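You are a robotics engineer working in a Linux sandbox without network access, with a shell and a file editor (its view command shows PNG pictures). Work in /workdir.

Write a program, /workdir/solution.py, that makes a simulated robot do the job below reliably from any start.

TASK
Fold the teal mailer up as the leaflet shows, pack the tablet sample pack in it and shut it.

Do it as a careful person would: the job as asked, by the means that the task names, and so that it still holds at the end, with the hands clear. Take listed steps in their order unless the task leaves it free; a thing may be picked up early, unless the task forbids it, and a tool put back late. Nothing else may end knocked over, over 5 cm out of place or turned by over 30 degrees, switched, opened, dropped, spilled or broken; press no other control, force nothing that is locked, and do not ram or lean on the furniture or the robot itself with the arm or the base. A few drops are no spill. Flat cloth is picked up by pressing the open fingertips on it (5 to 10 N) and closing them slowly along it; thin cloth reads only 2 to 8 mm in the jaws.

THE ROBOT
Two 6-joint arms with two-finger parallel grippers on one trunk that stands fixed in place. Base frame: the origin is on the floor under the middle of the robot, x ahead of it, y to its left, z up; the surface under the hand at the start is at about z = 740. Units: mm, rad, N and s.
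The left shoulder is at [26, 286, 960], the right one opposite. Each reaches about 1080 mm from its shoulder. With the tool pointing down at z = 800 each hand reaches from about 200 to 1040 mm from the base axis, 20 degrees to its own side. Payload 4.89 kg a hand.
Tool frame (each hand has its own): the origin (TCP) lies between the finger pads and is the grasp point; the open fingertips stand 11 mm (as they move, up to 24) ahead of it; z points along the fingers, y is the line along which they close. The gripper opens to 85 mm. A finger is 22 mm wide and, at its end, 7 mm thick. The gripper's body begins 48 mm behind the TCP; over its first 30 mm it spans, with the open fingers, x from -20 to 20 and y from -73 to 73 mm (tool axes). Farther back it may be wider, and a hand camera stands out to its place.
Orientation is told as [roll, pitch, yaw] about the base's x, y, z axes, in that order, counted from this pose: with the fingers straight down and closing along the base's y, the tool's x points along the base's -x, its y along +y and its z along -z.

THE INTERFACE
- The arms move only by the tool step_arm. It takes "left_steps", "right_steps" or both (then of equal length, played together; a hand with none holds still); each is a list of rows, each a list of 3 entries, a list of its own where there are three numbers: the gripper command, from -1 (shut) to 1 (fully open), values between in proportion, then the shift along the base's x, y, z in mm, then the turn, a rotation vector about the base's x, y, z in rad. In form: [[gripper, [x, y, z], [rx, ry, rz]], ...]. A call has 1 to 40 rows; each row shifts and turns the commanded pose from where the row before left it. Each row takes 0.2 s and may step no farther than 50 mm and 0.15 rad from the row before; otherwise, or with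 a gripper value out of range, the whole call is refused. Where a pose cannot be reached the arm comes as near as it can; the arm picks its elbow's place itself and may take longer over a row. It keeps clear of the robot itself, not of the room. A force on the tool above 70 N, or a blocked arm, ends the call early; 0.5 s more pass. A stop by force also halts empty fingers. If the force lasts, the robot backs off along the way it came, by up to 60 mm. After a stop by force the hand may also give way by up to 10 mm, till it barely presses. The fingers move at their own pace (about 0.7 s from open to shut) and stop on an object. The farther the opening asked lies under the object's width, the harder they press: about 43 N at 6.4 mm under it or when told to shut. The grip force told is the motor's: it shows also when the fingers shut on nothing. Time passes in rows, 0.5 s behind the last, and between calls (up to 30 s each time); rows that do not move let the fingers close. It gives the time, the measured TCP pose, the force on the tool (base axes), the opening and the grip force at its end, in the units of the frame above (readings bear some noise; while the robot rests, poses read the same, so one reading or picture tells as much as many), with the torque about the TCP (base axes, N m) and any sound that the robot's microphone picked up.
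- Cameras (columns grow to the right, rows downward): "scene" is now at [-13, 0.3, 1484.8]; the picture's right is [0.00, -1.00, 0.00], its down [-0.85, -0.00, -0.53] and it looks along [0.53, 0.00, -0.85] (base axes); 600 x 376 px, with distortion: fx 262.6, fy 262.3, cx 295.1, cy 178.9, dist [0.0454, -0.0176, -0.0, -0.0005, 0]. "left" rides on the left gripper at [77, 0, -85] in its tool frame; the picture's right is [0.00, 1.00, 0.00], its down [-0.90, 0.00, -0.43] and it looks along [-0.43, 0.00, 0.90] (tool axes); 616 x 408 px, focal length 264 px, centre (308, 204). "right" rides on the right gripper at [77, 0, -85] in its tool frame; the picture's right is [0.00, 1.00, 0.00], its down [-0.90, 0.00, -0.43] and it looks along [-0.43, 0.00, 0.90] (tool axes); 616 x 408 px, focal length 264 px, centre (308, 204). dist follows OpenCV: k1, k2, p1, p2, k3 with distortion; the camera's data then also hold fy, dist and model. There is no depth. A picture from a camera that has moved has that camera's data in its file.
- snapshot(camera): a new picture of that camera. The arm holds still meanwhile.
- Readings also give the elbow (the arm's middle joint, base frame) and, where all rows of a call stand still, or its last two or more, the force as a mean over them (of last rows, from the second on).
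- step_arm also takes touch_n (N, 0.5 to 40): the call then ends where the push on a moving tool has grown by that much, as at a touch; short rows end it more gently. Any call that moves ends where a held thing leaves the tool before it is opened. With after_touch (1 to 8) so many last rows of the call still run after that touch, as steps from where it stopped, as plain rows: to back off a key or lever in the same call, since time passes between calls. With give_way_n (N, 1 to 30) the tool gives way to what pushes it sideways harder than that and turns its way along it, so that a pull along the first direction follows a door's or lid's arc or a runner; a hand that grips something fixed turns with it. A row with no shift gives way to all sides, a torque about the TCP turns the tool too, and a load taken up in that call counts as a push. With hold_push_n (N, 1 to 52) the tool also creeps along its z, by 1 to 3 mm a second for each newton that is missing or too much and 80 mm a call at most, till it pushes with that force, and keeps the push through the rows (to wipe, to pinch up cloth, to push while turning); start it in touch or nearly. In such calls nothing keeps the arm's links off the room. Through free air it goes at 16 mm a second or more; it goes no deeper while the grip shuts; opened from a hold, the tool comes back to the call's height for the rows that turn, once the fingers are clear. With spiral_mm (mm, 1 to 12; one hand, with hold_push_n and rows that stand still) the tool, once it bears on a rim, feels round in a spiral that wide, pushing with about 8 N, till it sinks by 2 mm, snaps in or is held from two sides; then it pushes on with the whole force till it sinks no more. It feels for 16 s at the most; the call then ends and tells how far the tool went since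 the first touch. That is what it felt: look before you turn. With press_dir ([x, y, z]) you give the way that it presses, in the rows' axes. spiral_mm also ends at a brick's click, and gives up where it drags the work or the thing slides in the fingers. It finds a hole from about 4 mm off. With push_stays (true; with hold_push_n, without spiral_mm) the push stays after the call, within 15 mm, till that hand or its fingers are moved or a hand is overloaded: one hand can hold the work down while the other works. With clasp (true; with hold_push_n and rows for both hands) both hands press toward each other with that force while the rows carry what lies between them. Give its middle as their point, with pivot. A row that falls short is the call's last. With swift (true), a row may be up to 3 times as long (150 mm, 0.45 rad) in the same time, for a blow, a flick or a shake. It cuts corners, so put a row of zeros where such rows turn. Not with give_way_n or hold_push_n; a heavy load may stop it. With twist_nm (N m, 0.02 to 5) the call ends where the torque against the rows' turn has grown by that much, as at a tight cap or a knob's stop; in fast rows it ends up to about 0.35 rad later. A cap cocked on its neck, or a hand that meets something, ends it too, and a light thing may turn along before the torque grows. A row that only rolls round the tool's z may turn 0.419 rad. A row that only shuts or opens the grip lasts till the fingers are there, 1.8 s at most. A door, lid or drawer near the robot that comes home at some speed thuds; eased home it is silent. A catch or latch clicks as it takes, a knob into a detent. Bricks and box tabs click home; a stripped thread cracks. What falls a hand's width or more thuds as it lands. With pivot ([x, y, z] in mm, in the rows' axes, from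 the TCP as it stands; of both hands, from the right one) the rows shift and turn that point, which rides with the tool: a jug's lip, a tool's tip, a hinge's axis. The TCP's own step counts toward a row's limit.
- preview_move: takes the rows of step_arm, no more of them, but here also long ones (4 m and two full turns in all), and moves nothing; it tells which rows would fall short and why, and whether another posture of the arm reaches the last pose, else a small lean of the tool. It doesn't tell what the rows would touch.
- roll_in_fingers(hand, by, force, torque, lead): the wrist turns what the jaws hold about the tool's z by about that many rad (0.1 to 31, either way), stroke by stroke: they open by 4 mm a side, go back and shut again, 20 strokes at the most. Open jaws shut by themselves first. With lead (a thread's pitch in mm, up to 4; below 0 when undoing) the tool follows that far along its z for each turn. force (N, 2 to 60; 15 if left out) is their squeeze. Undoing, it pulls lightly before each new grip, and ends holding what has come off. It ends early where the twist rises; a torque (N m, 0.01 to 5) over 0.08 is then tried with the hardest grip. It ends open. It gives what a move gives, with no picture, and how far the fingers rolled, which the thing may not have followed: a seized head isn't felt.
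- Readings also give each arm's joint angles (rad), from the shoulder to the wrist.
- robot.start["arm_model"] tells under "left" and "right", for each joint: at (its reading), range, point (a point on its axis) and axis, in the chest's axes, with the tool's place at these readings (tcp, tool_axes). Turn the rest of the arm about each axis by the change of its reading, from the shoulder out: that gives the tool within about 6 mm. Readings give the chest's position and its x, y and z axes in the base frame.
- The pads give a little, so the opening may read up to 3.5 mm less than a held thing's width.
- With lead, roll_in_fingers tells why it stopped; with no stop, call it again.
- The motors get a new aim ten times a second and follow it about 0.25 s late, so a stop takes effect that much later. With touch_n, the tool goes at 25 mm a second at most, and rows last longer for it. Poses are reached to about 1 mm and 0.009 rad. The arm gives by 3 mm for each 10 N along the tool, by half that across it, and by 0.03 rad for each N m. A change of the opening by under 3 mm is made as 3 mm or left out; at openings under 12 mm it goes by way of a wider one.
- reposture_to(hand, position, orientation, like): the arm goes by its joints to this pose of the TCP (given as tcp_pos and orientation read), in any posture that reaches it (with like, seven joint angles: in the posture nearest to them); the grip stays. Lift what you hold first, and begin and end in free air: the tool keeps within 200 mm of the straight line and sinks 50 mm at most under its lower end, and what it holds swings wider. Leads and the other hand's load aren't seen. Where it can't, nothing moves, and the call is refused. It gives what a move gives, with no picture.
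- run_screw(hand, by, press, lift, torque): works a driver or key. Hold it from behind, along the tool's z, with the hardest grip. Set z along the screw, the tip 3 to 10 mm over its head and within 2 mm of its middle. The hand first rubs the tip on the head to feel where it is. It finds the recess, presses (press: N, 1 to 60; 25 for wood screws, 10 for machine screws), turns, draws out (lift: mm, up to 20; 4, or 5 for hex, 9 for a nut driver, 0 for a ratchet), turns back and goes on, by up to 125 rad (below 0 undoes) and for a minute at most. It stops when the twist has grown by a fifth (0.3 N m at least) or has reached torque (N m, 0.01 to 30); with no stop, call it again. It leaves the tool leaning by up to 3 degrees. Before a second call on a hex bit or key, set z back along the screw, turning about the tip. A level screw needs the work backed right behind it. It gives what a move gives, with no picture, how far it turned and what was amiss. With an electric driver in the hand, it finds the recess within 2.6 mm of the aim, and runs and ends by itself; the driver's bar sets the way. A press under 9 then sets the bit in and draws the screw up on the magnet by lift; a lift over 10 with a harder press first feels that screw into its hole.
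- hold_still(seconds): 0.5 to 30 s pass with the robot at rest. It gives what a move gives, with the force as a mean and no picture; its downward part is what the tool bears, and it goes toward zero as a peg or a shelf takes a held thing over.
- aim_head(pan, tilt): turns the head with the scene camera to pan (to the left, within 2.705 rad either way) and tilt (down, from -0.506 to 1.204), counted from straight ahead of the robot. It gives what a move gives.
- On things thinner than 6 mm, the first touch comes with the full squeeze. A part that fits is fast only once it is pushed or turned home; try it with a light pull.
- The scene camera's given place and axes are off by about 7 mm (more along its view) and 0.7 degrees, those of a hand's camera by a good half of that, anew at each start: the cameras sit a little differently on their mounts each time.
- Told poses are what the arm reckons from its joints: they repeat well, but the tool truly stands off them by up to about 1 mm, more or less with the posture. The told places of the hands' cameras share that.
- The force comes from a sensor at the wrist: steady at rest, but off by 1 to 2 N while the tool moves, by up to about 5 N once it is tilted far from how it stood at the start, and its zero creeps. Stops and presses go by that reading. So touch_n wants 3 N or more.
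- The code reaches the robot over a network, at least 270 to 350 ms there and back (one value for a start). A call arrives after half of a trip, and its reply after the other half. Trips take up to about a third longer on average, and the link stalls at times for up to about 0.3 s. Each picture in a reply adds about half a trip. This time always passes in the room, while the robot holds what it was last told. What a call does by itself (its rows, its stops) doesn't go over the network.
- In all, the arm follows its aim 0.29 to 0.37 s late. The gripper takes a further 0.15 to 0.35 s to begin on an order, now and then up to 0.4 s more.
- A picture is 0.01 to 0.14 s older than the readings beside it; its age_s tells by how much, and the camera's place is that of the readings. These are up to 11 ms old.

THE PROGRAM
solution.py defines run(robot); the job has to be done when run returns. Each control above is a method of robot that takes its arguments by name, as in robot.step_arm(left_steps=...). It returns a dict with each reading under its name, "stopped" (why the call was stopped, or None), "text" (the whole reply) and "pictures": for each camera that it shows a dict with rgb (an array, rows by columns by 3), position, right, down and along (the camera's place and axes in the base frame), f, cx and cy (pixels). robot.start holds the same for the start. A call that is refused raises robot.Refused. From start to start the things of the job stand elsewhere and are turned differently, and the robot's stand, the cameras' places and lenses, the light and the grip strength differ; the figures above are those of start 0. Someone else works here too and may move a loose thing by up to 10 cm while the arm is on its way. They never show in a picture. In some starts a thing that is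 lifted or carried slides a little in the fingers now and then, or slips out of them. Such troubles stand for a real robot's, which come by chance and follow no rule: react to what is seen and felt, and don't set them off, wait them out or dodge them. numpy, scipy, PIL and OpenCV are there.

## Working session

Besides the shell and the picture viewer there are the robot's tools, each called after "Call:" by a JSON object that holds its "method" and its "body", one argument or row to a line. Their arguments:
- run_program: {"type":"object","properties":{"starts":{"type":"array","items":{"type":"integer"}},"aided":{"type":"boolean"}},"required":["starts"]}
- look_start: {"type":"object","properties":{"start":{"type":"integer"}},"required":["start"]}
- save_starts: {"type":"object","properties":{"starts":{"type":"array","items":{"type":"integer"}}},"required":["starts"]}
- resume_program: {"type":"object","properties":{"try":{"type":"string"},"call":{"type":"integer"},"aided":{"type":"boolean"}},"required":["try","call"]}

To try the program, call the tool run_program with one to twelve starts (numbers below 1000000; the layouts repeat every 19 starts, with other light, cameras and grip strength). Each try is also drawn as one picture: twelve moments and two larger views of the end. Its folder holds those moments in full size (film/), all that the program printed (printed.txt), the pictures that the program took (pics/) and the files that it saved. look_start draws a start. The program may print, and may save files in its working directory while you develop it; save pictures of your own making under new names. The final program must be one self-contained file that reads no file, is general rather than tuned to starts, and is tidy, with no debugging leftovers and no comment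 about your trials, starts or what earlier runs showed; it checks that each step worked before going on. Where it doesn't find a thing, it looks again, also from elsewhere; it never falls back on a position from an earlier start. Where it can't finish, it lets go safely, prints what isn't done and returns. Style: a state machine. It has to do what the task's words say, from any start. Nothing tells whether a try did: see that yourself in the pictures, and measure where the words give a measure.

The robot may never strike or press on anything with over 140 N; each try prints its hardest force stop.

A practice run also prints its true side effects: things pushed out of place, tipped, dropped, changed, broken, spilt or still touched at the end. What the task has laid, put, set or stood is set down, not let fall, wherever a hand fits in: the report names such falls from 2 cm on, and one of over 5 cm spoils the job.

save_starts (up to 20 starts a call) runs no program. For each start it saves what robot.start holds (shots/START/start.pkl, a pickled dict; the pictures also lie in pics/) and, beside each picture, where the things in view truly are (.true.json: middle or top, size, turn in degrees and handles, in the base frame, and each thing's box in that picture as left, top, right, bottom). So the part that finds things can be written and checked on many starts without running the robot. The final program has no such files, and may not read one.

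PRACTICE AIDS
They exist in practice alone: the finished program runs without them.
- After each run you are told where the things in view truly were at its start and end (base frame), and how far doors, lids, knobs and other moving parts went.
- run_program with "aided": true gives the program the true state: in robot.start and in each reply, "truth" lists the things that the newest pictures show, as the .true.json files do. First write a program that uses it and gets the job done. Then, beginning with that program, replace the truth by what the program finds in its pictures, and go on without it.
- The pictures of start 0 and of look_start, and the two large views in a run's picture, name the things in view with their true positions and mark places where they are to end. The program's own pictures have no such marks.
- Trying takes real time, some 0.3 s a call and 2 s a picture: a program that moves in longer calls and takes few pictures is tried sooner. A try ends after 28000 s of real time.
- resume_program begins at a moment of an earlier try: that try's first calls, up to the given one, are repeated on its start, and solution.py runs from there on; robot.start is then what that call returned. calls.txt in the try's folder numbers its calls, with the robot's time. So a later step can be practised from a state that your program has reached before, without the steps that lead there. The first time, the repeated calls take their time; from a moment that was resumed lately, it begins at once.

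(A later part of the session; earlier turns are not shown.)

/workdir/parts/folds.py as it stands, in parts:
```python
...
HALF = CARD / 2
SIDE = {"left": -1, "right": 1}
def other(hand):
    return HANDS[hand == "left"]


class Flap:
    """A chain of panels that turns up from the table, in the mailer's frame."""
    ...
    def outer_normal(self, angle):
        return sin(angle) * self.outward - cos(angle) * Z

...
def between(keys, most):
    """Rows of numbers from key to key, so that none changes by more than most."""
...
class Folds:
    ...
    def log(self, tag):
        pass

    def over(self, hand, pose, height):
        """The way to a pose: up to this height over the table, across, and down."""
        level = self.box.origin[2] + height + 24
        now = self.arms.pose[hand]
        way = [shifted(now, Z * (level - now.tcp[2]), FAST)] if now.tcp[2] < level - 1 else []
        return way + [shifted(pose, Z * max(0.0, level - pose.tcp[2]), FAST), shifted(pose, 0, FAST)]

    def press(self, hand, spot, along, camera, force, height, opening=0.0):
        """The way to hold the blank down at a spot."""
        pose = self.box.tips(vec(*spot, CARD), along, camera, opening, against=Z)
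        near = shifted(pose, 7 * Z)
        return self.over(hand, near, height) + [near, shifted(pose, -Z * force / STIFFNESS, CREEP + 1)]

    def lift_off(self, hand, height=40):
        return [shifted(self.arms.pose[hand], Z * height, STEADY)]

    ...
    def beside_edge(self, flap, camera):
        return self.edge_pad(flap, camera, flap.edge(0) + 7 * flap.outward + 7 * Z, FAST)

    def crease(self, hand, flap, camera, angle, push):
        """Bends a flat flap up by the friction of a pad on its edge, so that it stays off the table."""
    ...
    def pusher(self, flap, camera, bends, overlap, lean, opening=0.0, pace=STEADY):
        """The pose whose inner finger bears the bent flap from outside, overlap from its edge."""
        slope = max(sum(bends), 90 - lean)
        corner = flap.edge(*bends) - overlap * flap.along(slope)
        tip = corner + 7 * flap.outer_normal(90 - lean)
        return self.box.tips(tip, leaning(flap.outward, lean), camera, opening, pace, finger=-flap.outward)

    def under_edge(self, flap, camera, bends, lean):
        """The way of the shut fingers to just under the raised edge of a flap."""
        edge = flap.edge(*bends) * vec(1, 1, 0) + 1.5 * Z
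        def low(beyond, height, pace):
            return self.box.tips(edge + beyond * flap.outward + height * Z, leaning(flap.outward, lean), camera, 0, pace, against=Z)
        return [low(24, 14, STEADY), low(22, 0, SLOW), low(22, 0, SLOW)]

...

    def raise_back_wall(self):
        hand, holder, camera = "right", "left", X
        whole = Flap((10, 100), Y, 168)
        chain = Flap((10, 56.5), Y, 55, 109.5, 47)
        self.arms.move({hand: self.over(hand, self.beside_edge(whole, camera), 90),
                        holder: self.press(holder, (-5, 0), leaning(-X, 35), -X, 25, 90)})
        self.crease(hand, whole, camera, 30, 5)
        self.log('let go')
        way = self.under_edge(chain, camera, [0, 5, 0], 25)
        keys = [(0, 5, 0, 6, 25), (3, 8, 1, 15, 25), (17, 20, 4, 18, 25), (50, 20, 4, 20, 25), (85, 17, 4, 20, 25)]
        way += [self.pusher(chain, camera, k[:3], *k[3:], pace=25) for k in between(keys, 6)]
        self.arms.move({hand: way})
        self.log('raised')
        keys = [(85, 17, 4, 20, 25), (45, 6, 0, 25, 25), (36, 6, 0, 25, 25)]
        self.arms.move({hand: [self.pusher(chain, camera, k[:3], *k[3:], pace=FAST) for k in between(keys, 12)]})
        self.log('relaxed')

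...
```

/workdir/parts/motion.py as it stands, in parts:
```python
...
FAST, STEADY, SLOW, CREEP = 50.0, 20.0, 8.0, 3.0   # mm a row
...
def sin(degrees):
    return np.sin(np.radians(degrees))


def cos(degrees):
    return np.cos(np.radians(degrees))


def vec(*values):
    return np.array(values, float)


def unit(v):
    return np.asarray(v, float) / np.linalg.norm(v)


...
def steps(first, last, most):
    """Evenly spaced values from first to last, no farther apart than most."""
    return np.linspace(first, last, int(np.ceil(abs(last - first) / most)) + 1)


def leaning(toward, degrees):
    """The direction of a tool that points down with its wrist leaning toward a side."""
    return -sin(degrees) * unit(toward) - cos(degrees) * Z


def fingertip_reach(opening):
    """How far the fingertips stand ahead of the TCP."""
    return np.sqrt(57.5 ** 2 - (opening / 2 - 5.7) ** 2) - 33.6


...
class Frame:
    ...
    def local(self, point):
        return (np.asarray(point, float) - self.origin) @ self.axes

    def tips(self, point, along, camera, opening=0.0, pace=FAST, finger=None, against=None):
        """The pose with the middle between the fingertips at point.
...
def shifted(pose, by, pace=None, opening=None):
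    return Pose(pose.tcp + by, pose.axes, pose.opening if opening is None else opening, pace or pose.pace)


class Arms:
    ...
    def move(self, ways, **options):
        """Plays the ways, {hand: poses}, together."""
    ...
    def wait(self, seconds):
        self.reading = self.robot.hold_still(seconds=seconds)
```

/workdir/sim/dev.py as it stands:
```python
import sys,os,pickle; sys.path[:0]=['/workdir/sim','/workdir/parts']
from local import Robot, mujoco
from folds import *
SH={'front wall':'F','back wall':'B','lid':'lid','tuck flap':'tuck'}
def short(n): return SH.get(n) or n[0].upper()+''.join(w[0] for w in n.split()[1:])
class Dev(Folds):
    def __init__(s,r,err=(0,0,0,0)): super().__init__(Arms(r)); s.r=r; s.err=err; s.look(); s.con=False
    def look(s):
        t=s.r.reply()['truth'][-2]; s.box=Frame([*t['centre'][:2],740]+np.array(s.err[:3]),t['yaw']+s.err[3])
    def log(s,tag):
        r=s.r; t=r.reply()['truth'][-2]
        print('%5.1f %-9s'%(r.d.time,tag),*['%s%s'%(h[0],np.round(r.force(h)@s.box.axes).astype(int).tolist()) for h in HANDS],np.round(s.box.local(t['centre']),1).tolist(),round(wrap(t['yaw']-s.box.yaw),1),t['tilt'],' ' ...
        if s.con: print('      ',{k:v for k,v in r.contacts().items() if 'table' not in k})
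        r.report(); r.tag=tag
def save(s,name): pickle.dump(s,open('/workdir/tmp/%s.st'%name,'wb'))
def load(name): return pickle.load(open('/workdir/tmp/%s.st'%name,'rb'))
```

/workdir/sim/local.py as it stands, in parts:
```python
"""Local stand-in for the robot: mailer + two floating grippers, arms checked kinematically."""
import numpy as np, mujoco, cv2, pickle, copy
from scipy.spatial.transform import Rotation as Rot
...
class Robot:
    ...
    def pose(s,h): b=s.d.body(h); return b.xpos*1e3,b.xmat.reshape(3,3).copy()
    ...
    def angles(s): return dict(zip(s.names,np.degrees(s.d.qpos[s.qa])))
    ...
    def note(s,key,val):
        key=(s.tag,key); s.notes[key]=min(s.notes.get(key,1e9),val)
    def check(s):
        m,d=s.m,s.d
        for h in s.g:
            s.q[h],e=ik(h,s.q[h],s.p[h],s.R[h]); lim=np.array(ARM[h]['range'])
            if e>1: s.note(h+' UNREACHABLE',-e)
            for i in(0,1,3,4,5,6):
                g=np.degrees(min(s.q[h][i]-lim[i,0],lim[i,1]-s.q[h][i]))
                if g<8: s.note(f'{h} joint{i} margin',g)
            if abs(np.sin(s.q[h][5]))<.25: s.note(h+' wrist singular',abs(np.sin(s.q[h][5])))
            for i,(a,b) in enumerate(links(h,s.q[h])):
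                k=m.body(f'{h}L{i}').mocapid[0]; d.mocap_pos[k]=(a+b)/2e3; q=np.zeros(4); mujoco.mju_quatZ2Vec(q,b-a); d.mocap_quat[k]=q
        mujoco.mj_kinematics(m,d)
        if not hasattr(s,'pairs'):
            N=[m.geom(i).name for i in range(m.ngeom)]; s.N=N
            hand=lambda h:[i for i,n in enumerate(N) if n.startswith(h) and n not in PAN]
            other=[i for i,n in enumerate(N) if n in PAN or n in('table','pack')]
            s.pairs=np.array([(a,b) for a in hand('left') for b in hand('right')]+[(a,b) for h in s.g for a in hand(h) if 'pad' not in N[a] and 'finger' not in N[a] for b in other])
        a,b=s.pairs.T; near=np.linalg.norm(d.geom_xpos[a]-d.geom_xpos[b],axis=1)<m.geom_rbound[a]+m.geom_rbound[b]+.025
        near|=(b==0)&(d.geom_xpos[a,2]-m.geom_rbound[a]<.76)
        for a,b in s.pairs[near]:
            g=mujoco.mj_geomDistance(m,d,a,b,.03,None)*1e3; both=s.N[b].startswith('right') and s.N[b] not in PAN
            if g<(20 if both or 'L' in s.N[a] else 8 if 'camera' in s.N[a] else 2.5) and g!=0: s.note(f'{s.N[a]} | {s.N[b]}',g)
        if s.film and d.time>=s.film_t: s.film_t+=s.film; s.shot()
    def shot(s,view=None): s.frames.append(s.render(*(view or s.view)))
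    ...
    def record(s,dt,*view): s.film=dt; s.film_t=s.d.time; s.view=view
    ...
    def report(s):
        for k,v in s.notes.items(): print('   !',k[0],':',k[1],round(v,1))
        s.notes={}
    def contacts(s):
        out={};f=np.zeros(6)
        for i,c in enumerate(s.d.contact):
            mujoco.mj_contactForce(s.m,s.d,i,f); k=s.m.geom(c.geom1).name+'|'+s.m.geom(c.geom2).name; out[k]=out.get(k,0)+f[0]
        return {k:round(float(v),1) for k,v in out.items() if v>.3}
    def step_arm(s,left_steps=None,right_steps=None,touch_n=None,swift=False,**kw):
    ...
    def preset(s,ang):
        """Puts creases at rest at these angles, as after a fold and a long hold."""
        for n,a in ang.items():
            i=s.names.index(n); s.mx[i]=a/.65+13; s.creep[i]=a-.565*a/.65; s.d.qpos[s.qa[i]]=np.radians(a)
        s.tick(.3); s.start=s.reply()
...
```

```bash
cd /workdir && for d in runs/00[2-9]* runs/01*; do echo $d $(ls $d) $(ls $d/pics 2>/dev/null | wc -l); done | cut -c1-200; python -c "
import cv2,glob
for f in sorted(glob.glob('tmp/*.png')): print(f,cv2.imread(f).shape)"
```

```text
runs/002_start0 calls.txt film film.png pics printed.txt s1.pkl s2.pkl s3.pkl s4.pkl s5.pkl s6.pkl s7.pkl s8.pkl solution.py 22
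runs/003_start0 calls.txt film film.png pics printed.txt solution.py 10
runs/004_start0 calls.txt film film.png pics printed.txt solution.py 4
runs/005_start0 calls.txt film film.png pics printed.txt solution.py 2
runs/006_start0 calls.txt film film.png pics printed.txt solution.py 8
runs/007_start0 calls.txt film film.png printed.txt solution.py 0
runs/008_start0 calls.txt film film.png printed.txt solution.py 0
runs/009_start0 calls.txt film film.png printed.txt solution.py 0
runs/010_start0 calls.txt film film.png printed.txt solution.py 0
runs/011_start0 calls.txt film film.png printed.txt solution.py 0
runs/012_start0 calls.txt film film.png printed.txt solution.py 0
runs/013_start0 calls.txt film film.png printed.txt solution.py 0
runs/014_start0 calls.txt film film.png printed.txt solution.py t0 t10 t25 t4 u0 u10 u25 u4 0
runs/015_start1 calls.txt film film.png pics printed.txt r0.pkl r1.pkl r2.pkl sc.pkl sc2.pkl solution.py 16
runs/015_start12 calls.txt film film.png pics printed.txt r0.pkl r1.pkl r2.pkl sc.pkl sc2.pkl solution.py 16
runs/015_start7 calls.txt film film.png pics printed.txt r0.pkl r1.pkl r2.pkl sc.pkl sc2.pkl solution.py 16
runs/015_start9 calls.txt film film.png pics printed.txt r0.pkl r1.pkl r2.pkl sc.pkl sc2.pkl solution.py 16
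runs/016_start0 calls.txt film film.png log.txt pics printed.txt sc.pkl solution.py 8
runs/016_start11 calls.txt film film.png log.txt pics printed.txt sc.pkl solution.py 8
runs/016_start2 calls.txt film film.png log.txt pics printed.txt sc.pkl solution.py 8
runs/016_start4 calls.txt film film.png log.txt pics printed.txt sc.pkl solution.py 8
runs/016_start7 calls.txt film film.png log.txt pics printed.txt sc.pkl solution.py 8
runs/016_start9 calls.txt film film.png log.txt pics printed.txt sc.pkl solution.py 8
tmp/a.png (1200, 1600, 3)
tmp/b.png (1224, 1848, 3)
tmp/c.png (1112, 1560, 3)
tmp/o4.png (1260, 1380, 3)
tmp/o5.png (1260, 1380, 3)
tmp/o6.png (1260, 1380, 3)
tmp/o7.png (1260, 1380, 3)
tmp/o8.png (1260, 1380, 3)
tmp/oraw4.png (1260, 1380, 3)
tmp/oraw5.png (1260, 1380, 3)
tmp/oraw6.png (1260, 1380, 3)
tmp/oraw7.png (1260, 1380, 3)
tmp/oraw8.png (1260, 1380, 3)
```

```bash
cd /workdir && ls runs/002_start0/pics | grep png; python -c "
import cv2,pickle,numpy as np
ims=[]
for i in (1,2,3,4):
    r=pickle.load(open(f'runs/002_start0/s{i}.pkl','rb'))
    for k,p in r['pictures'].items():
        im=p['rgb'][::-1,::-1,::-1]; ims.append(cv2.resize(im,(616,408)))
cv2.imwrite('tmp/b.png',np.vstack([np.hstack(ims[:2]),np.hstack(ims[2:4])]))"
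```

```text
000_left.png
000_right.png
000_scene.png
002_right.png
004_right.png
007_right.png
009_right.png
012_right.png
014_right.png
016_right.png
019_right.png
```

View /workdir/tmp/b.png

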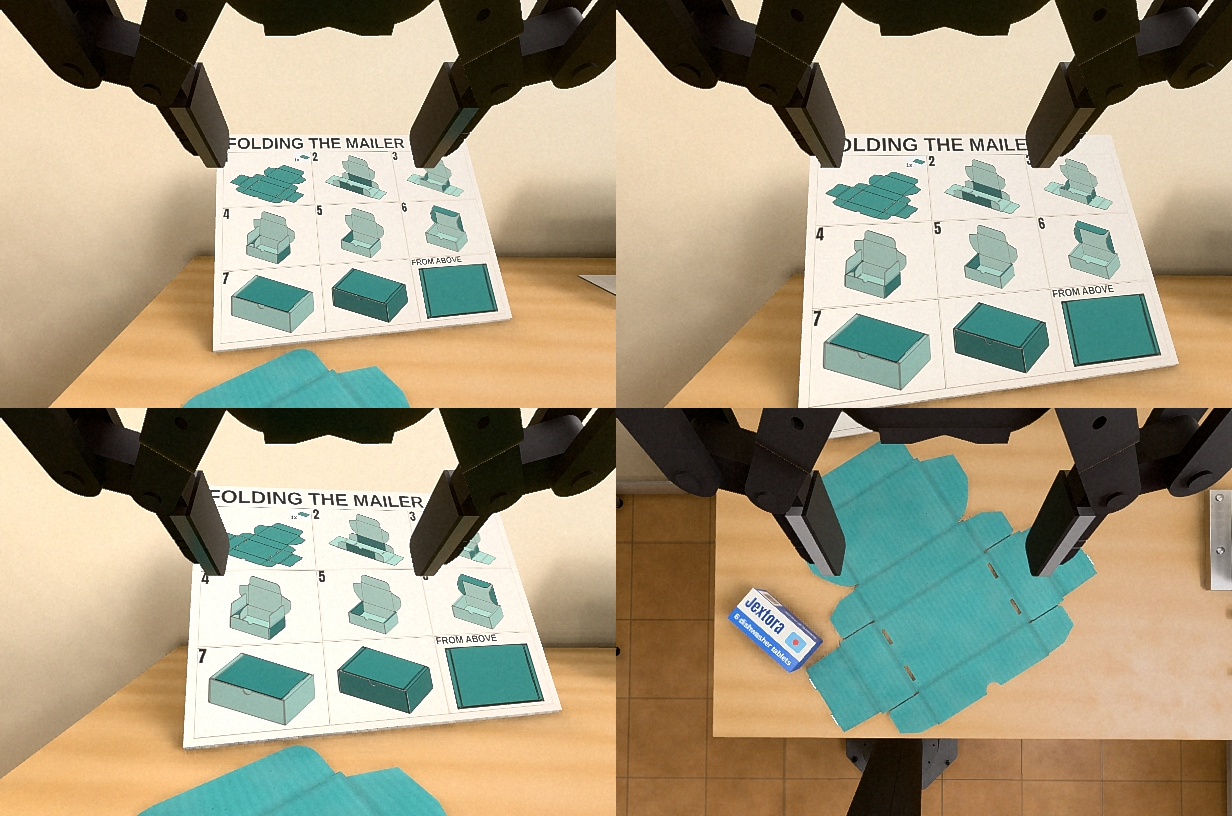

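```bash
cd /workdir/sim && python - <<'E'
import re
s=open('local.py').read()
s=s.replace("""s.note(f'{s.N[a]} | {s.N[b]}',g)""","""s.note('HANDS' if both else f"{re.sub('(left|right)[ab]? ?',lambda k:k.group(1)[0]+' ',s.N[a])} | {s.N[b]}",g)""").replace("import numpy as np, mujoco","import re, numpy as np, mujoco")
s=s.replace("""        for k,v in s.notes.items(): print('   !',k[0],':',k[1],round(v,1))
""","""        if s.notes: print('   !','; '.join('%s %.1f'%(k[1],v) for k,v in s.notes.items()))
""")
open('local.py','w').write(s)
E
python - <<'E'
from dev import *
from scipy.spatial import ConvexHull
r=Robot((400,-60),-90); m,d=r.m,r.d
for w in (0,12,30,50,70,85):
    r.step_arm(left_steps=[[w/42.5-1,[0,0,0],[0,0,0]]]*5)
    p,R=r.pose('left'); out={}; inn={}
    for i in range(m.ngeom):
        n=m.geom(i).name
        if n.startswith('lefta'):
            if m.geom_type[i]==7:
                k=m.geom_dataid[i]; V=m.mesh_vert[m.mesh_vertadr[k]:m.mesh_vertadr[k]+m.mesh_vertnum[k]]
            else: V=np.array([[a,b,c] for a in(-1,1) for b in(-1,1) for c in(-1,1)])*m.geom_size[i]
            V=((V@d.geom_xmat[i].reshape(3,3).T+d.geom_xpos[i])*1e3-p)@R
            P=V[:,1:]; H=P[ConvexHull(P).vertices]
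            for a,b in zip(H,np.roll(H,1,0)):
                for t in np.linspace(0,1,60):
                    y,z=a+t*(b-a); h=int(round((fingertip_reach(w)-z)/10))*10
                    out[h]=max(out.get(h,0),y); inn[h]=min(inn.get(h,99),y)
    print(w,'out',' '.join('%d:%.0f'%(h,out[h]) for h in sorted(out))); print('   in ',' '.join('%d:%.0f'%(h,inn[h]) for h in sorted(out)))
E
```

```text
0 out 0:7 10:7 20:7 30:17 40:29 50:37 60:45 70:53 80:61 90:63 100:55 110:44 120:33
   in  0:0 10:0 20:0 30:0 40:0 50:2 60:3 70:4 80:5 90:6 100:7 110:11 120:29
12 out 0:13 10:13 20:13 30:23 40:35 50:41 60:48 70:54 80:61 90:65 100:61 110:46 120:33
   in  0:6 10:6 20:6 30:6 40:6 50:8 60:8 70:8 80:8 90:8 100:8 110:11 120:28
30 out 0:22 10:22 20:22 30:32 40:43 50:49 60:53 70:58 80:62 90:67 100:67 110:50 120:31
   in  0:15 10:15 20:15 30:15 40:15 50:15 60:13 70:12 80:10 90:9 100:8 110:11 120:27
50 out 0:32 10:32 20:32 30:42 40:53 50:58 60:60 70:63 80:65 90:67 100:69 110:54
   in  0:25 10:25 20:25 30:25 40:25 50:23 60:19 70:16 80:12 90:8 100:8 110:24
70 out 0:42 10:42 20:42 30:52 40:63 50:66 60:67 70:67 80:68 90:69 100:69 110:51
   in  0:35 10:35 20:35 30:35 40:35 50:29 60:24 70:18 80:12 90:9 100:9 110:24
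85 out 0:50 10:50 20:50 30:60 40:70 50:74 60:73 70:72 80:71 90:70 100:69
   in  0:43 10:43 20:43 30:43 40:42 50:34 60:25 70:17 80:9 90:9 100:24
```

```bash
cd /workdir && python - <<'E'
s=open('parts/folds.py').read()
i=s.index('    def raise_back_wall')
s=s[:i]+'''    def aside(self, hand, height=150):
        """The pose in which a hand waits on its own side of the mailer."""
        out = SIDE[hand] * X
        return self.box.tips(200 * out - 20 * Y + height * Z, leaning(out, 25), -Y)

    def make_room(self, hand, height=100):
        return self.over(hand, self.aside(hand), height)

    def hold_base(self, hand, across, lean, force=28):
        out = SIDE[hand] * X
        return self.press(hand, (SIDE[hand] * across, -6), leaning(out, lean), out - Y, force, 75)

    def raise_back_wall(self):
        hand, holder, camera = "right", "left", X
        whole = Flap((10, 100), Y, 168)
        chain = Flap((10, 56.5), Y, 55, 109.5, 47)
        self.arms.move({hand: self.over(hand, self.beside_edge(whole, camera), 90), holder: self.make_room(holder)})
        self.arms.move({holder: self.hold_base(holder, 5, 30)})
        self.crease(hand, whole, camera, 30, 5)
        self.log('let go')
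        way = self.under_edge(chain, camera, [0, 5, 0], 25)
        keys = [(0, 5, 0, 6, 25), (3, 8, 1, 15, 25), (17, 20, 4, 18, 25), (50, 20, 4, 20, 25), (85, 17, 4, 20, 25)]
        way += [self.pusher(chain, camera, k[:3], *k[3:], pace=25) for k in between(keys, 6)]
        self.arms.move({hand: way})
        self.log('raised')
        keys = [(85, 17, 4, 20, 25), (45, 6, 0, 25, 25), (36, 6, 0, 25, 25)]
        self.arms.move({hand: [self.pusher(chain, camera, k[:3], *k[3:], pace=FAST) for k in between(keys, 12)]})
        self.log('relaxed')

    def overfold_back_wall(self):
        hand, holder, camera = "right", "left", X
        chain = Flap((-20, 56.5), Y, 55, 109.5)
        wall = Flap((-20, 56.5), Y, 55)
        self.arms.move({holder: self.lift_off(holder, 30) + self.press(holder, (-180, 0), leaning(-X, 12), -X, 30, 70, 70)[1:]})
        self.log('hold')
        keys = [(36, 6, -15, 25), (60, 10, 5, 25), (98, 16, 20, 25), (104, 6, 100, 28)]
        way = [self.pusher(chain, camera, k[:2], *k[2:], pace=30) for k in between(keys, 16)]
        way += [self.pusher(wall, camera, [a], 7, lean, pace=12) for a, lean in between([(106, 28), (145, 10)], 8)]
        self.arms.move({hand: way})
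        self.arms.wait(5)
        self.log('over')
        way = [self.pusher(wall, camera, [a], 7, lean) for a, lean in between([(145, 10), (105, 28), (80, 32)], 10)]
        way.append(shifted(way[-1], self.box.axes @ vec(0, 40, 30), FAST))
        self.arms.move({hand: way})
        self.log('back up')
'''
open('parts/folds.py','w').write(s)
s=open('sim/local.py').read()
s=s.replace("        if s.film and d.time>=s.film_t","        if getattr(s,'trace',0): print('     %.1f'%d.time,' '.join('%s=%.0f'%(k,v) for k,v in s.angles().items() if k in s.trace),{k:v for k,v in s.contacts().items() if 'table' not in k and 'base' not in k})\n        if s.film and d.time>=s.film_t")
open('sim/local.py','w').write(s)
E
cd sim && cat > t1.py <<'E'
from dev import *
r=Robot((400,-60),-90); r.preset({'front wall':86}); j=Dev(r)
r.trace=('back wall','lid','tuck flap')
j.raise_back_wall(); j.look(); j.overfold_back_wall()
E
python t1.py | awk 'NR%2==0 || !/^     /' | grep -v "wall=-*0 lid=-*0 tuck flap=-*0 {}" | cut -c1-130
```

```text
     9.0 back wall=0 lid=-0 tuck flap=-0 {'rightb pad|tuck flap': 4.7}
     9.4 back wall=1 lid=1 tuck flap=0 {'rightb pad|tuck flap': 8.3}
     9.8 back wall=2 lid=3 tuck flap=1 {'rightb pad|tuck flap': 10.2}
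     10.2 back wall=3 lid=6 tuck flap=3 {'rightb pad|tuck flap': 11.6}
     10.6 back wall=4 lid=8 tuck flap=4 {'rightb pad|tuck flap': 12.0}
     11.0 back wall=4 lid=11 tuck flap=6 {'rightb pad|tuck flap': 12.3}
     11.4 back wall=5 lid=14 tuck flap=8 {'rightb pad|tuck flap': 12.6}
     11.8 back wall=6 lid=16 tuck flap=10 {'rightb pad|tuck flap': 13.3}
     12.2 back wall=5 lid=21 tuck flap=10 {'rightb pad|tuck flap': 12.6}
 12.9 creased   l[0, -1, 32] r[5, 10, 4] [0.1, -0.6, 1.3] -0.5 0.1 F=86 B=4 lid=23 tuck=10
     13.3 back wall=0 lid=4 tuck flap=-0 {}
     13.7 back wall=0 lid=5 tuck flap=-0 {}
     14.1 back wall=0 lid=5 tuck flap=-0 {}
 14.8 let go    l[0, -1, 32] r[0, 0, 0] [0.2, -0.4, 1.3] -0.5 0.0 F=86 lid=5
     15.2 back wall=0 lid=5 tuck flap=-0 {}
     15.6 back wall=0 lid=5 tuck flap=-0 {}
     16.0 back wall=0 lid=5 tuck flap=-0 {}
     16.4 back wall=0 lid=6 tuck flap=0 {'righta finger|tuck flap': 0.8}
     16.8 back wall=4 lid=10 tuck flap=1 {'righta finger|tuck flap': 1.2}
     17.2 back wall=8 lid=14 tuck flap=2 {'righta finger|tuck flap': 1.6}
     17.6 back wall=13 lid=18 tuck flap=4 {'righta finger|tuck flap': 1.9}
     18.0 back wall=18 lid=22 tuck flap=5 {'righta finger|tuck flap': 2.0}
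     18.4 back wall=29 lid=22 tuck flap=5 {'righta finger|tuck flap': 1.7}
     18.8 back wall=42 lid=20 tuck flap=3 {'righta finger|tuck flap': 1.6}
     19.2 back wall=54 lid=19 tuck flap=3 {'righta finger|tuck flap': 1.4}
     19.6 back wall=65 lid=18 tuck flap=3 {'righta finger|tuck flap': 1.3}
     20.0 back wall=77 lid=17 tuck flap=3 {'righta finger|tuck flap': 1.2}
     20.9 back wall=86 lid=16 tuck flap=2 {'righta finger|tuck flap': 1.0}
 20.9 raised    l[0, 0, 32] r[0, 1, 0] [0.2, -0.2, 1.3] -0.5 0.0 F=86 B=86 lid=16 tuck=2
   ! l L4 | lid 8.3; l L4 | tuck flap 8.7; l L4 | left lid wing 8.3
     21.3 back wall=80 lid=14 tuck flap=2 {'righta finger|tuck flap': 0.9}
     21.7 back wall=60 lid=10 tuck flap=1 {'righta finger|tuck flap': 0.4}
     22.1 back wall=42 lid=6 tuck flap=0 {}
 22.8 relaxed   l[0, 0, 32] r[0, 0, 0] [0.2, -0.2, 1.3] -0.5 0.0 F=86 B=42 lid=6
   ! l L4 | lid 8.3; l L4 | tuck flap 8.7; l L4 | left lid wing 8.3; r follower | tuck flap 1.2
     23.0 back wall=42 lid=6 tuck flap=0 {}
     23.4 back wall=42 lid=6 tuck flap=0 {}
     23.8 back wall=42 lid=6 tuck flap=0 {}
     24.2 back wall=42 lid=6 tuck flap=0 {}
     24.6 back wall=41 lid=6 tuck flap=0 {}
     25.0 back wall=41 lid=6 tuck flap=0 {}
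     25.4 back wall=41 lid=6 tuck flap=0 {}
     25.8 back wall=41 lid=6 tuck flap=0 {'lefta pad|left inner wall': 3.3, 'lefta finger|left inner wall': 1.0, 'leftb pad|left i
     26.2 back wall=41 lid=6 tuck flap=0 {'lefta pad|left inner wall': 7.8, 'lefta finger|left inner wall': 4.8, 'leftb pad|left i
     27.1 back wall=42 lid=6 tuck flap=0 {'lefta pad|left inner wall': 10.2, 'lefta finger|left inner wall': 6.5, 'leftb pad|left 
 27.1 hold      l[0, 1, 34] r[0, 0, 0] [-0.1, 0.2, 1.4] 0.1 0.0 F=85 B=42 lid=6
     27.3 back wall=42 lid=6 tuck flap=0 {'lefta pad|left inner wall': 10.1, 'lefta finger|left inner wall': 6.5, 'leftb pad|left 
     27.7 back wall=48 lid=7 tuck flap=0 {'tuck flap|righta follower': 0.8, 'lefta pad|left inner wall': 10.1, 'lefta finger|left 
     28.1 back wall=53 lid=14 tuck flap=3 {'tuck flap|righta follower': 4.4, 'tuck flap|righta coupler': 4.4, 'lefta pad|left inne
     28.5 back wall=57 lid=22 tuck flap=8 {'tuck flap|righta follower': 6.2, 'tuck flap|righta coupler': 7.0, 'lefta pad|left inne
     28.9 back wall=60 lid=36 tuck flap=-7 {'lid|righta finger': 4.5, 'tuck flap|righta follower': 0.4, 'tuck flap|righta coupler'
     29.3 back wall=81 lid=26 tuck flap=0 {'lid|righta finger': 1.3, 'lefta pad|left inner wall': 10.2, 'lefta finger|left inner w
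     29.7 back wall=91 lid=27 tuck flap=0 {'lefta pad|left inner wall': 10.2, 'lefta finger|left inner wall': 6.6, 'leftb pad|left
     30.1 back wall=94 lid=25 tuck flap=0 {'lid|righta finger': 2.9, 'lefta pad|left inner wall': 10.1, 'lefta finger|left inner w
     30.5 back wall=100 lid=20 tuck flap=0 {'lid|righta finger': 2.7, 'lefta pad|left inner wall': 10.1, 'lefta finger|left inner 
     30.9 back wall=104 lid=15 tuck flap=0 {'back wall|righta finger': 4.3, 'lefta pad|left inner wall': 10.1, 'lefta finger|left 
     31.3 back wall=117 lid=15 tuck flap=0 {'back wall|righta finger': 3.1, 'lefta pad|left inner wall': 10.1, 'lefta finger|left 
     31.7 back wall=132 lid=15 tuck flap=0 {'back wall|righta finger': 4.8, 'right outer wall|right back ear': 6.0, 'left outer wa
     32.6 back wall=140 lid=16 tuck flap=0 {'back wall|righta finger': 10.9, 'right outer wall|right back ear': 16.5, 'left outer 
 37.6 over      l[0, -1, 34] r[1, 6, 9] [-0.1, -1.0, 1.3] -0.1 0.1 F=85 B=140 lid=16 Rbe=-6 Lbe=-6
   ! r follower | tuck flap -0.2; r coupler | tuck flap -0.3
     37.8 back wall=140 lid=16 tuck flap=0 {'back wall|righta finger': 10.7, 'right outer wall|right back ear': 16.2, 'left outer 
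     38.2 back wall=127 lid=16 tuck flap=0 {'back wall|righta finger': 2.3, 'right outer wall|right back ear': 2.6, 'left outer wa
     38.6 back wall=108 lid=16 tuck flap=0 {'back wall|righta finger': 0.9, 'lefta pad|left inner wall': 10.3, 'lefta finger|left 
     39.0 back wall=91 lid=15 tuck flap=0 {'lefta pad|left inner wall': 10.3, 'lefta finger|left inner wall': 6.6, 'leftb pad|left
     39.4 back wall=85 lid=15 tuck flap=0 {'lefta pad|left inner wall': 10.2, 'lefta finger|left inner wall': 6.6, 'leftb pad|left
     40.3 back wall=84 lid=15 tuck flap=0 {'lefta pad|left inner wall': 10.2, 'lefta finger|left inner wall': 6.6, 'leftb pad|left
 40.3 back up   l[0, -1, 33] r[0, 0, 0] [-0.2, -0.6, 1.4] 0.1 0.0 F=85 B=84 lid=15
```

```bash
cd /workdir && python - <<'E'
s=open('parts/folds.py').read()
i=s.index('    def raise_back_wall')
s=s[:i]+'''    def raise_back_wall(self):
        hand, holder, camera = "right", "left", X
        whole = Flap((0, 100), Y, 168)
        chain = Flap((0, 56.5), Y, 55, 109.5, 47)
        wall = Flap((-20, 56.5), Y, 55)

        def along(keys, most, pace):
            return [self.pusher(chain, camera, k[:3], *k[3:], pace=pace) for k in between(keys, most)]

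        self.arms.move({hand: self.over(hand, self.beside_edge(whole, camera), 90), holder: self.make_room(holder)})
        self.arms.move({holder: self.hold_base(holder, 5, 30)})
        self.crease(hand, whole, camera, 30, 5)
        self.log('let go')
        way = self.under_edge(chain, camera, [0, 5, 0], 25)
        way += along([(0, 5, 0, 6, 25), (3, 8, 1, 15, 25), (17, 20, 4, 18, 25), (50, 20, 4, 20, 25), (74, 17, 4, 20, 25)], 6, 25)
        self.arms.move({hand: way})
        self.log('raised')
        self.arms.move({hand: along([(74, 17, 4, 20, 25), (40, 6, 0, 18, 25), (29, 6, 0, 14, 25)], 12, FAST)})
        self.arms.move({holder: self.lift_off(holder, 30) + self.press(holder, (-180, 0), leaning(-X, 12), -X, 30, 70, 70)[1:]})
        self.log('hold')
        way = along([(29, 6, 0, 14, 25), (74, 17, 4, 20, 25), (102, 15, 3, 22, 25)], 10, 35)
        behind = self.pusher(wall, camera, [102], 7, 28)
        way += [shifted(behind, self.box.axes @ vec(0, -12, 50)), behind]
        way += [self.pusher(wall, camera, [a], 7, lean, pace=12) for a, lean in between([(106, 28), (143, 12)], 8)]
        self.arms.move({hand: way})
        self.arms.wait(4)
        self.log('over')
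        way = [self.pusher(wall, camera, [a], 7, lean) for a, lean in between([(143, 12), (105, 28), (95, 45)], 10)]
        way.append(shifted(way[-1], self.box.axes @ vec(0, 70, 30), FAST))
        self.arms.move({hand: way})
        self.log('back up')
        self.arms.move({hand: [shifted(way[-1], self.box.axes @ vec(230, 70, 60), FAST), self.aside(hand)],
                        holder: self.make_room(holder)})

    def ear_way(self, hand, end):
        """The way that swings an ear in; end is 1 for the back one and -1 for the front one."""
        out = SIDE[hand] * X

        def at(angle, gap=0.0, height=0.0, pace=14):
            normal = sin(angle) * out + cos(angle) * end * Y
            radius = np.interp(angle, [0, 60, 150], [42, 40, 34])
            point = 90 * out + 56.5 * end * Y + radius * (cos(angle) * out - sin(angle) * end * Y) + (13 + height) * Z
            point += normal * (HALF + gap + 11 * abs(cos(angle)) + 5 * sin(angle))
            return self.box.tips(point, leaning(out, 48), -Y, 0, pace)

        start = at(0, 14, pace=FAST)
        clear = shifted(start, self.box.axes @ (45 * out + 60 * Z))
        there = [clear, start] + [at(a) for a in steps(0, 152, 14)] + [at(152)] * 6
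        back = [at(a, pace=25) for a in (130, 108, 86)] + [at(80, 45, 15, FAST)]
        return there, back

    def fold_ears(self, hand):
        holder = other(hand)
        self.arms.move({holder: self.hold_base(holder, 30, 8, 22)})
        for end in (1, -1):
            there, back = self.ear_way(hand, end)
            self.arms.move({hand: there})
            self.log('ear')
            self.arms.move({hand: back})
        self.arms.move({hand: [self.aside(hand)], holder: self.make_room(holder)})
        self.log('ears')

    def span(self, first, second, camera, pace=STEADY):
        """The pose with a fingertip at each of two points, the tool square to them and to camera."""
        line = second - first
        along = unit(np.cross(camera, line))
        along *= -np.sign(along[2])
        return self.box.tips((first + second) / 2, along, camera, np.linalg.norm(line), pace)

    def roll_side(self, hand):
        holder, out, camera = other(hand), SIDE[hand] * X, -Y
        inner = Flap((151 * SIDE[hand], 0), out, 55.5)
        chain = Flap((93 * SIDE[hand], 0), out, 55, 7, 51.5)
        self.arms.move({hand: self.over(hand, self.beside_edge(inner, camera), 70), holder: self.hold_base(holder, 36, 10)})
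        self.crease(hand, inner, camera, 50, 6.5)
        self.log('let go')
        way = self.under_edge(chain, camera, [0, 9, 8], 30)
        keys = [(0, 9, 8, 8, 30), (8, 14, 12, 14, 30), (18, 16, 14, 16, 30), (90, 16, 14, 16, 35), (92, 40, 16, 16, 35)]
        way += [self.pusher(chain, camera, k[:3], *k[3:], pace=18) for k in between(keys, 9)]
        self.arms.move({hand: way})
        self.log('outer up')

        def at(angle, back, height):
            hinge = 93 * out + (55 + HALF) * Z + 7 * chain.along(90 + min(angle, 90))
            tip = hinge + 35 * chain.along(90 + angle) + HALF * chain.outer_normal(90 + angle)
            return self.span(tip, (93 + HALF + back) * out + height * Z, camera, 12)

        keys = [(58, 16, 62), (75, 8, 44), (92, 0, 28), (135, 0, 24), (170, 0, 22)]
        way = [at(*k) for k in between(keys, 10)]
        self.arms.move({hand: way})
        self.log('rolled')
        pinch = self.box.tips(89.5 * out + 22 * Z, -Z, camera, 5, SLOW)
        self.arms.move({hand: [pinch] * 5})
        self.log('pinched')
        self.arms.move({hand: [shifted(pinch, 0, opening=30)] * 3 + [shifted(pinch, 50 * Z, STEADY, 30)]})
        self.log('side')
        self.arms.move({hand: self.make_room(hand), holder: self.make_room(holder)})
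'''
s=s.replace("return [low(24, 14, STEADY), low(22, 0, SLOW), low(22, 0, SLOW)]","return [low(16, 16, STEADY), low(14, 0, SLOW), low(14, 0, SLOW)]")
open('parts/folds.py','w').write(s)
E
cd sim && cat > t1.py <<'E'
from dev import *
r=Robot((460,-60),-90); r.preset({'front wall':84}); j=Dev(r)
j.raise_back_wall(); j.look(); save(j,'walls')
r.record(2,-70,25,650,(0,0,50))
j.fold_ears('right'); j.fold_ears('left'); r.save(); r.film=0; save(j,'ears')
E
time python t1.py | cut -c1-220
```

```text
 12.9 creased   l[0, -1, 32] r[0, 11, 4] [-0.1, -0.6, 1.3] 0.0 0.0 F=84 B=5 lid=22 tuck=10
 14.8 let go    l[0, -1, 32] r[0, 0, 0] [-0.0, -0.4, 1.3] 0.0 0.0 F=84 lid=5
 20.7 raised    l[0, 0, 32] r[0, 1, 0] [-0.0, -0.2, 1.3] 0.0 0.0 F=84 B=75 lid=16 tuck=3
 26.9 hold      l[0, 1, 34] r[0, 0, 0] [-0.1, 0.0, 1.4] 0.1 0.0 F=83 B=35 lid=5
 37.2 over      l[0, -1, 34] r[1, 5, 7] [-0.0, -1.1, 1.3] 0.0 0.1 F=83 B=138 lid=6 Rbe=-5 Lbe=-5
 39.7 back up   l[0, -1, 33] r[0, 0, 0] [-0.2, -0.8, 1.4] 0.1 0.0 F=83 B=79 lid=5
 53.0 ear       l[0, 0, 25] r[1, -1, 0] [-0.4, -0.2, 1.3] -0.1 0.0 F=83 B=78 lid=6 Rbe=147
   ! l coupler | front wall -22.8; l L4 | tuck flap -4.5; l body | lid -0.0; l L3 | tuck flap 17.9; l L4 | lid 9.0; l L4 | left lid wing 18.5
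 60.2 ear       l[0, 0, 25] r[1, 1, 0] [-0.4, -0.1, 1.3] -0.1 0.0 F=81 B=79 lid=6 Rfe=147 Rbe=85
 64.6 ears      l[0, 0, 0] r[0, 0, 0] [-0.4, -0.1, 1.4] -0.1 0.0 F=81 B=79 lid=6 Rfe=86 Rbe=85
 73.6 ear       l[-1, -1, 0] r[0, 0, 25] [-0.0, -0.4, 1.3] 0.0 0.0 F=81 B=78 lid=6 Rfe=86 Rbe=85 Lbe=147
   ! r L4 | tuck flap 0.4; r L4 | lid 12.1
 80.8 ear       l[-1, 1, 0] r[0, 0, 25] [-0.0, -0.3, 1.3] 0.0 0.0 F=82 B=79 lid=6 Rfe=86 Rbe=85 Lfe=148 Lbe=86
 85.2 ears      l[0, 0, 0] r[0, 0, 0] [-0.0, -0.3, 1.4] 0.0 0.0 F=81 B=78 lid=6 Rfe=86 Rbe=85 Lfe=86 Lbe=86
real	0m49.740s
user	0m49.480s
sys	0m0.184s
```

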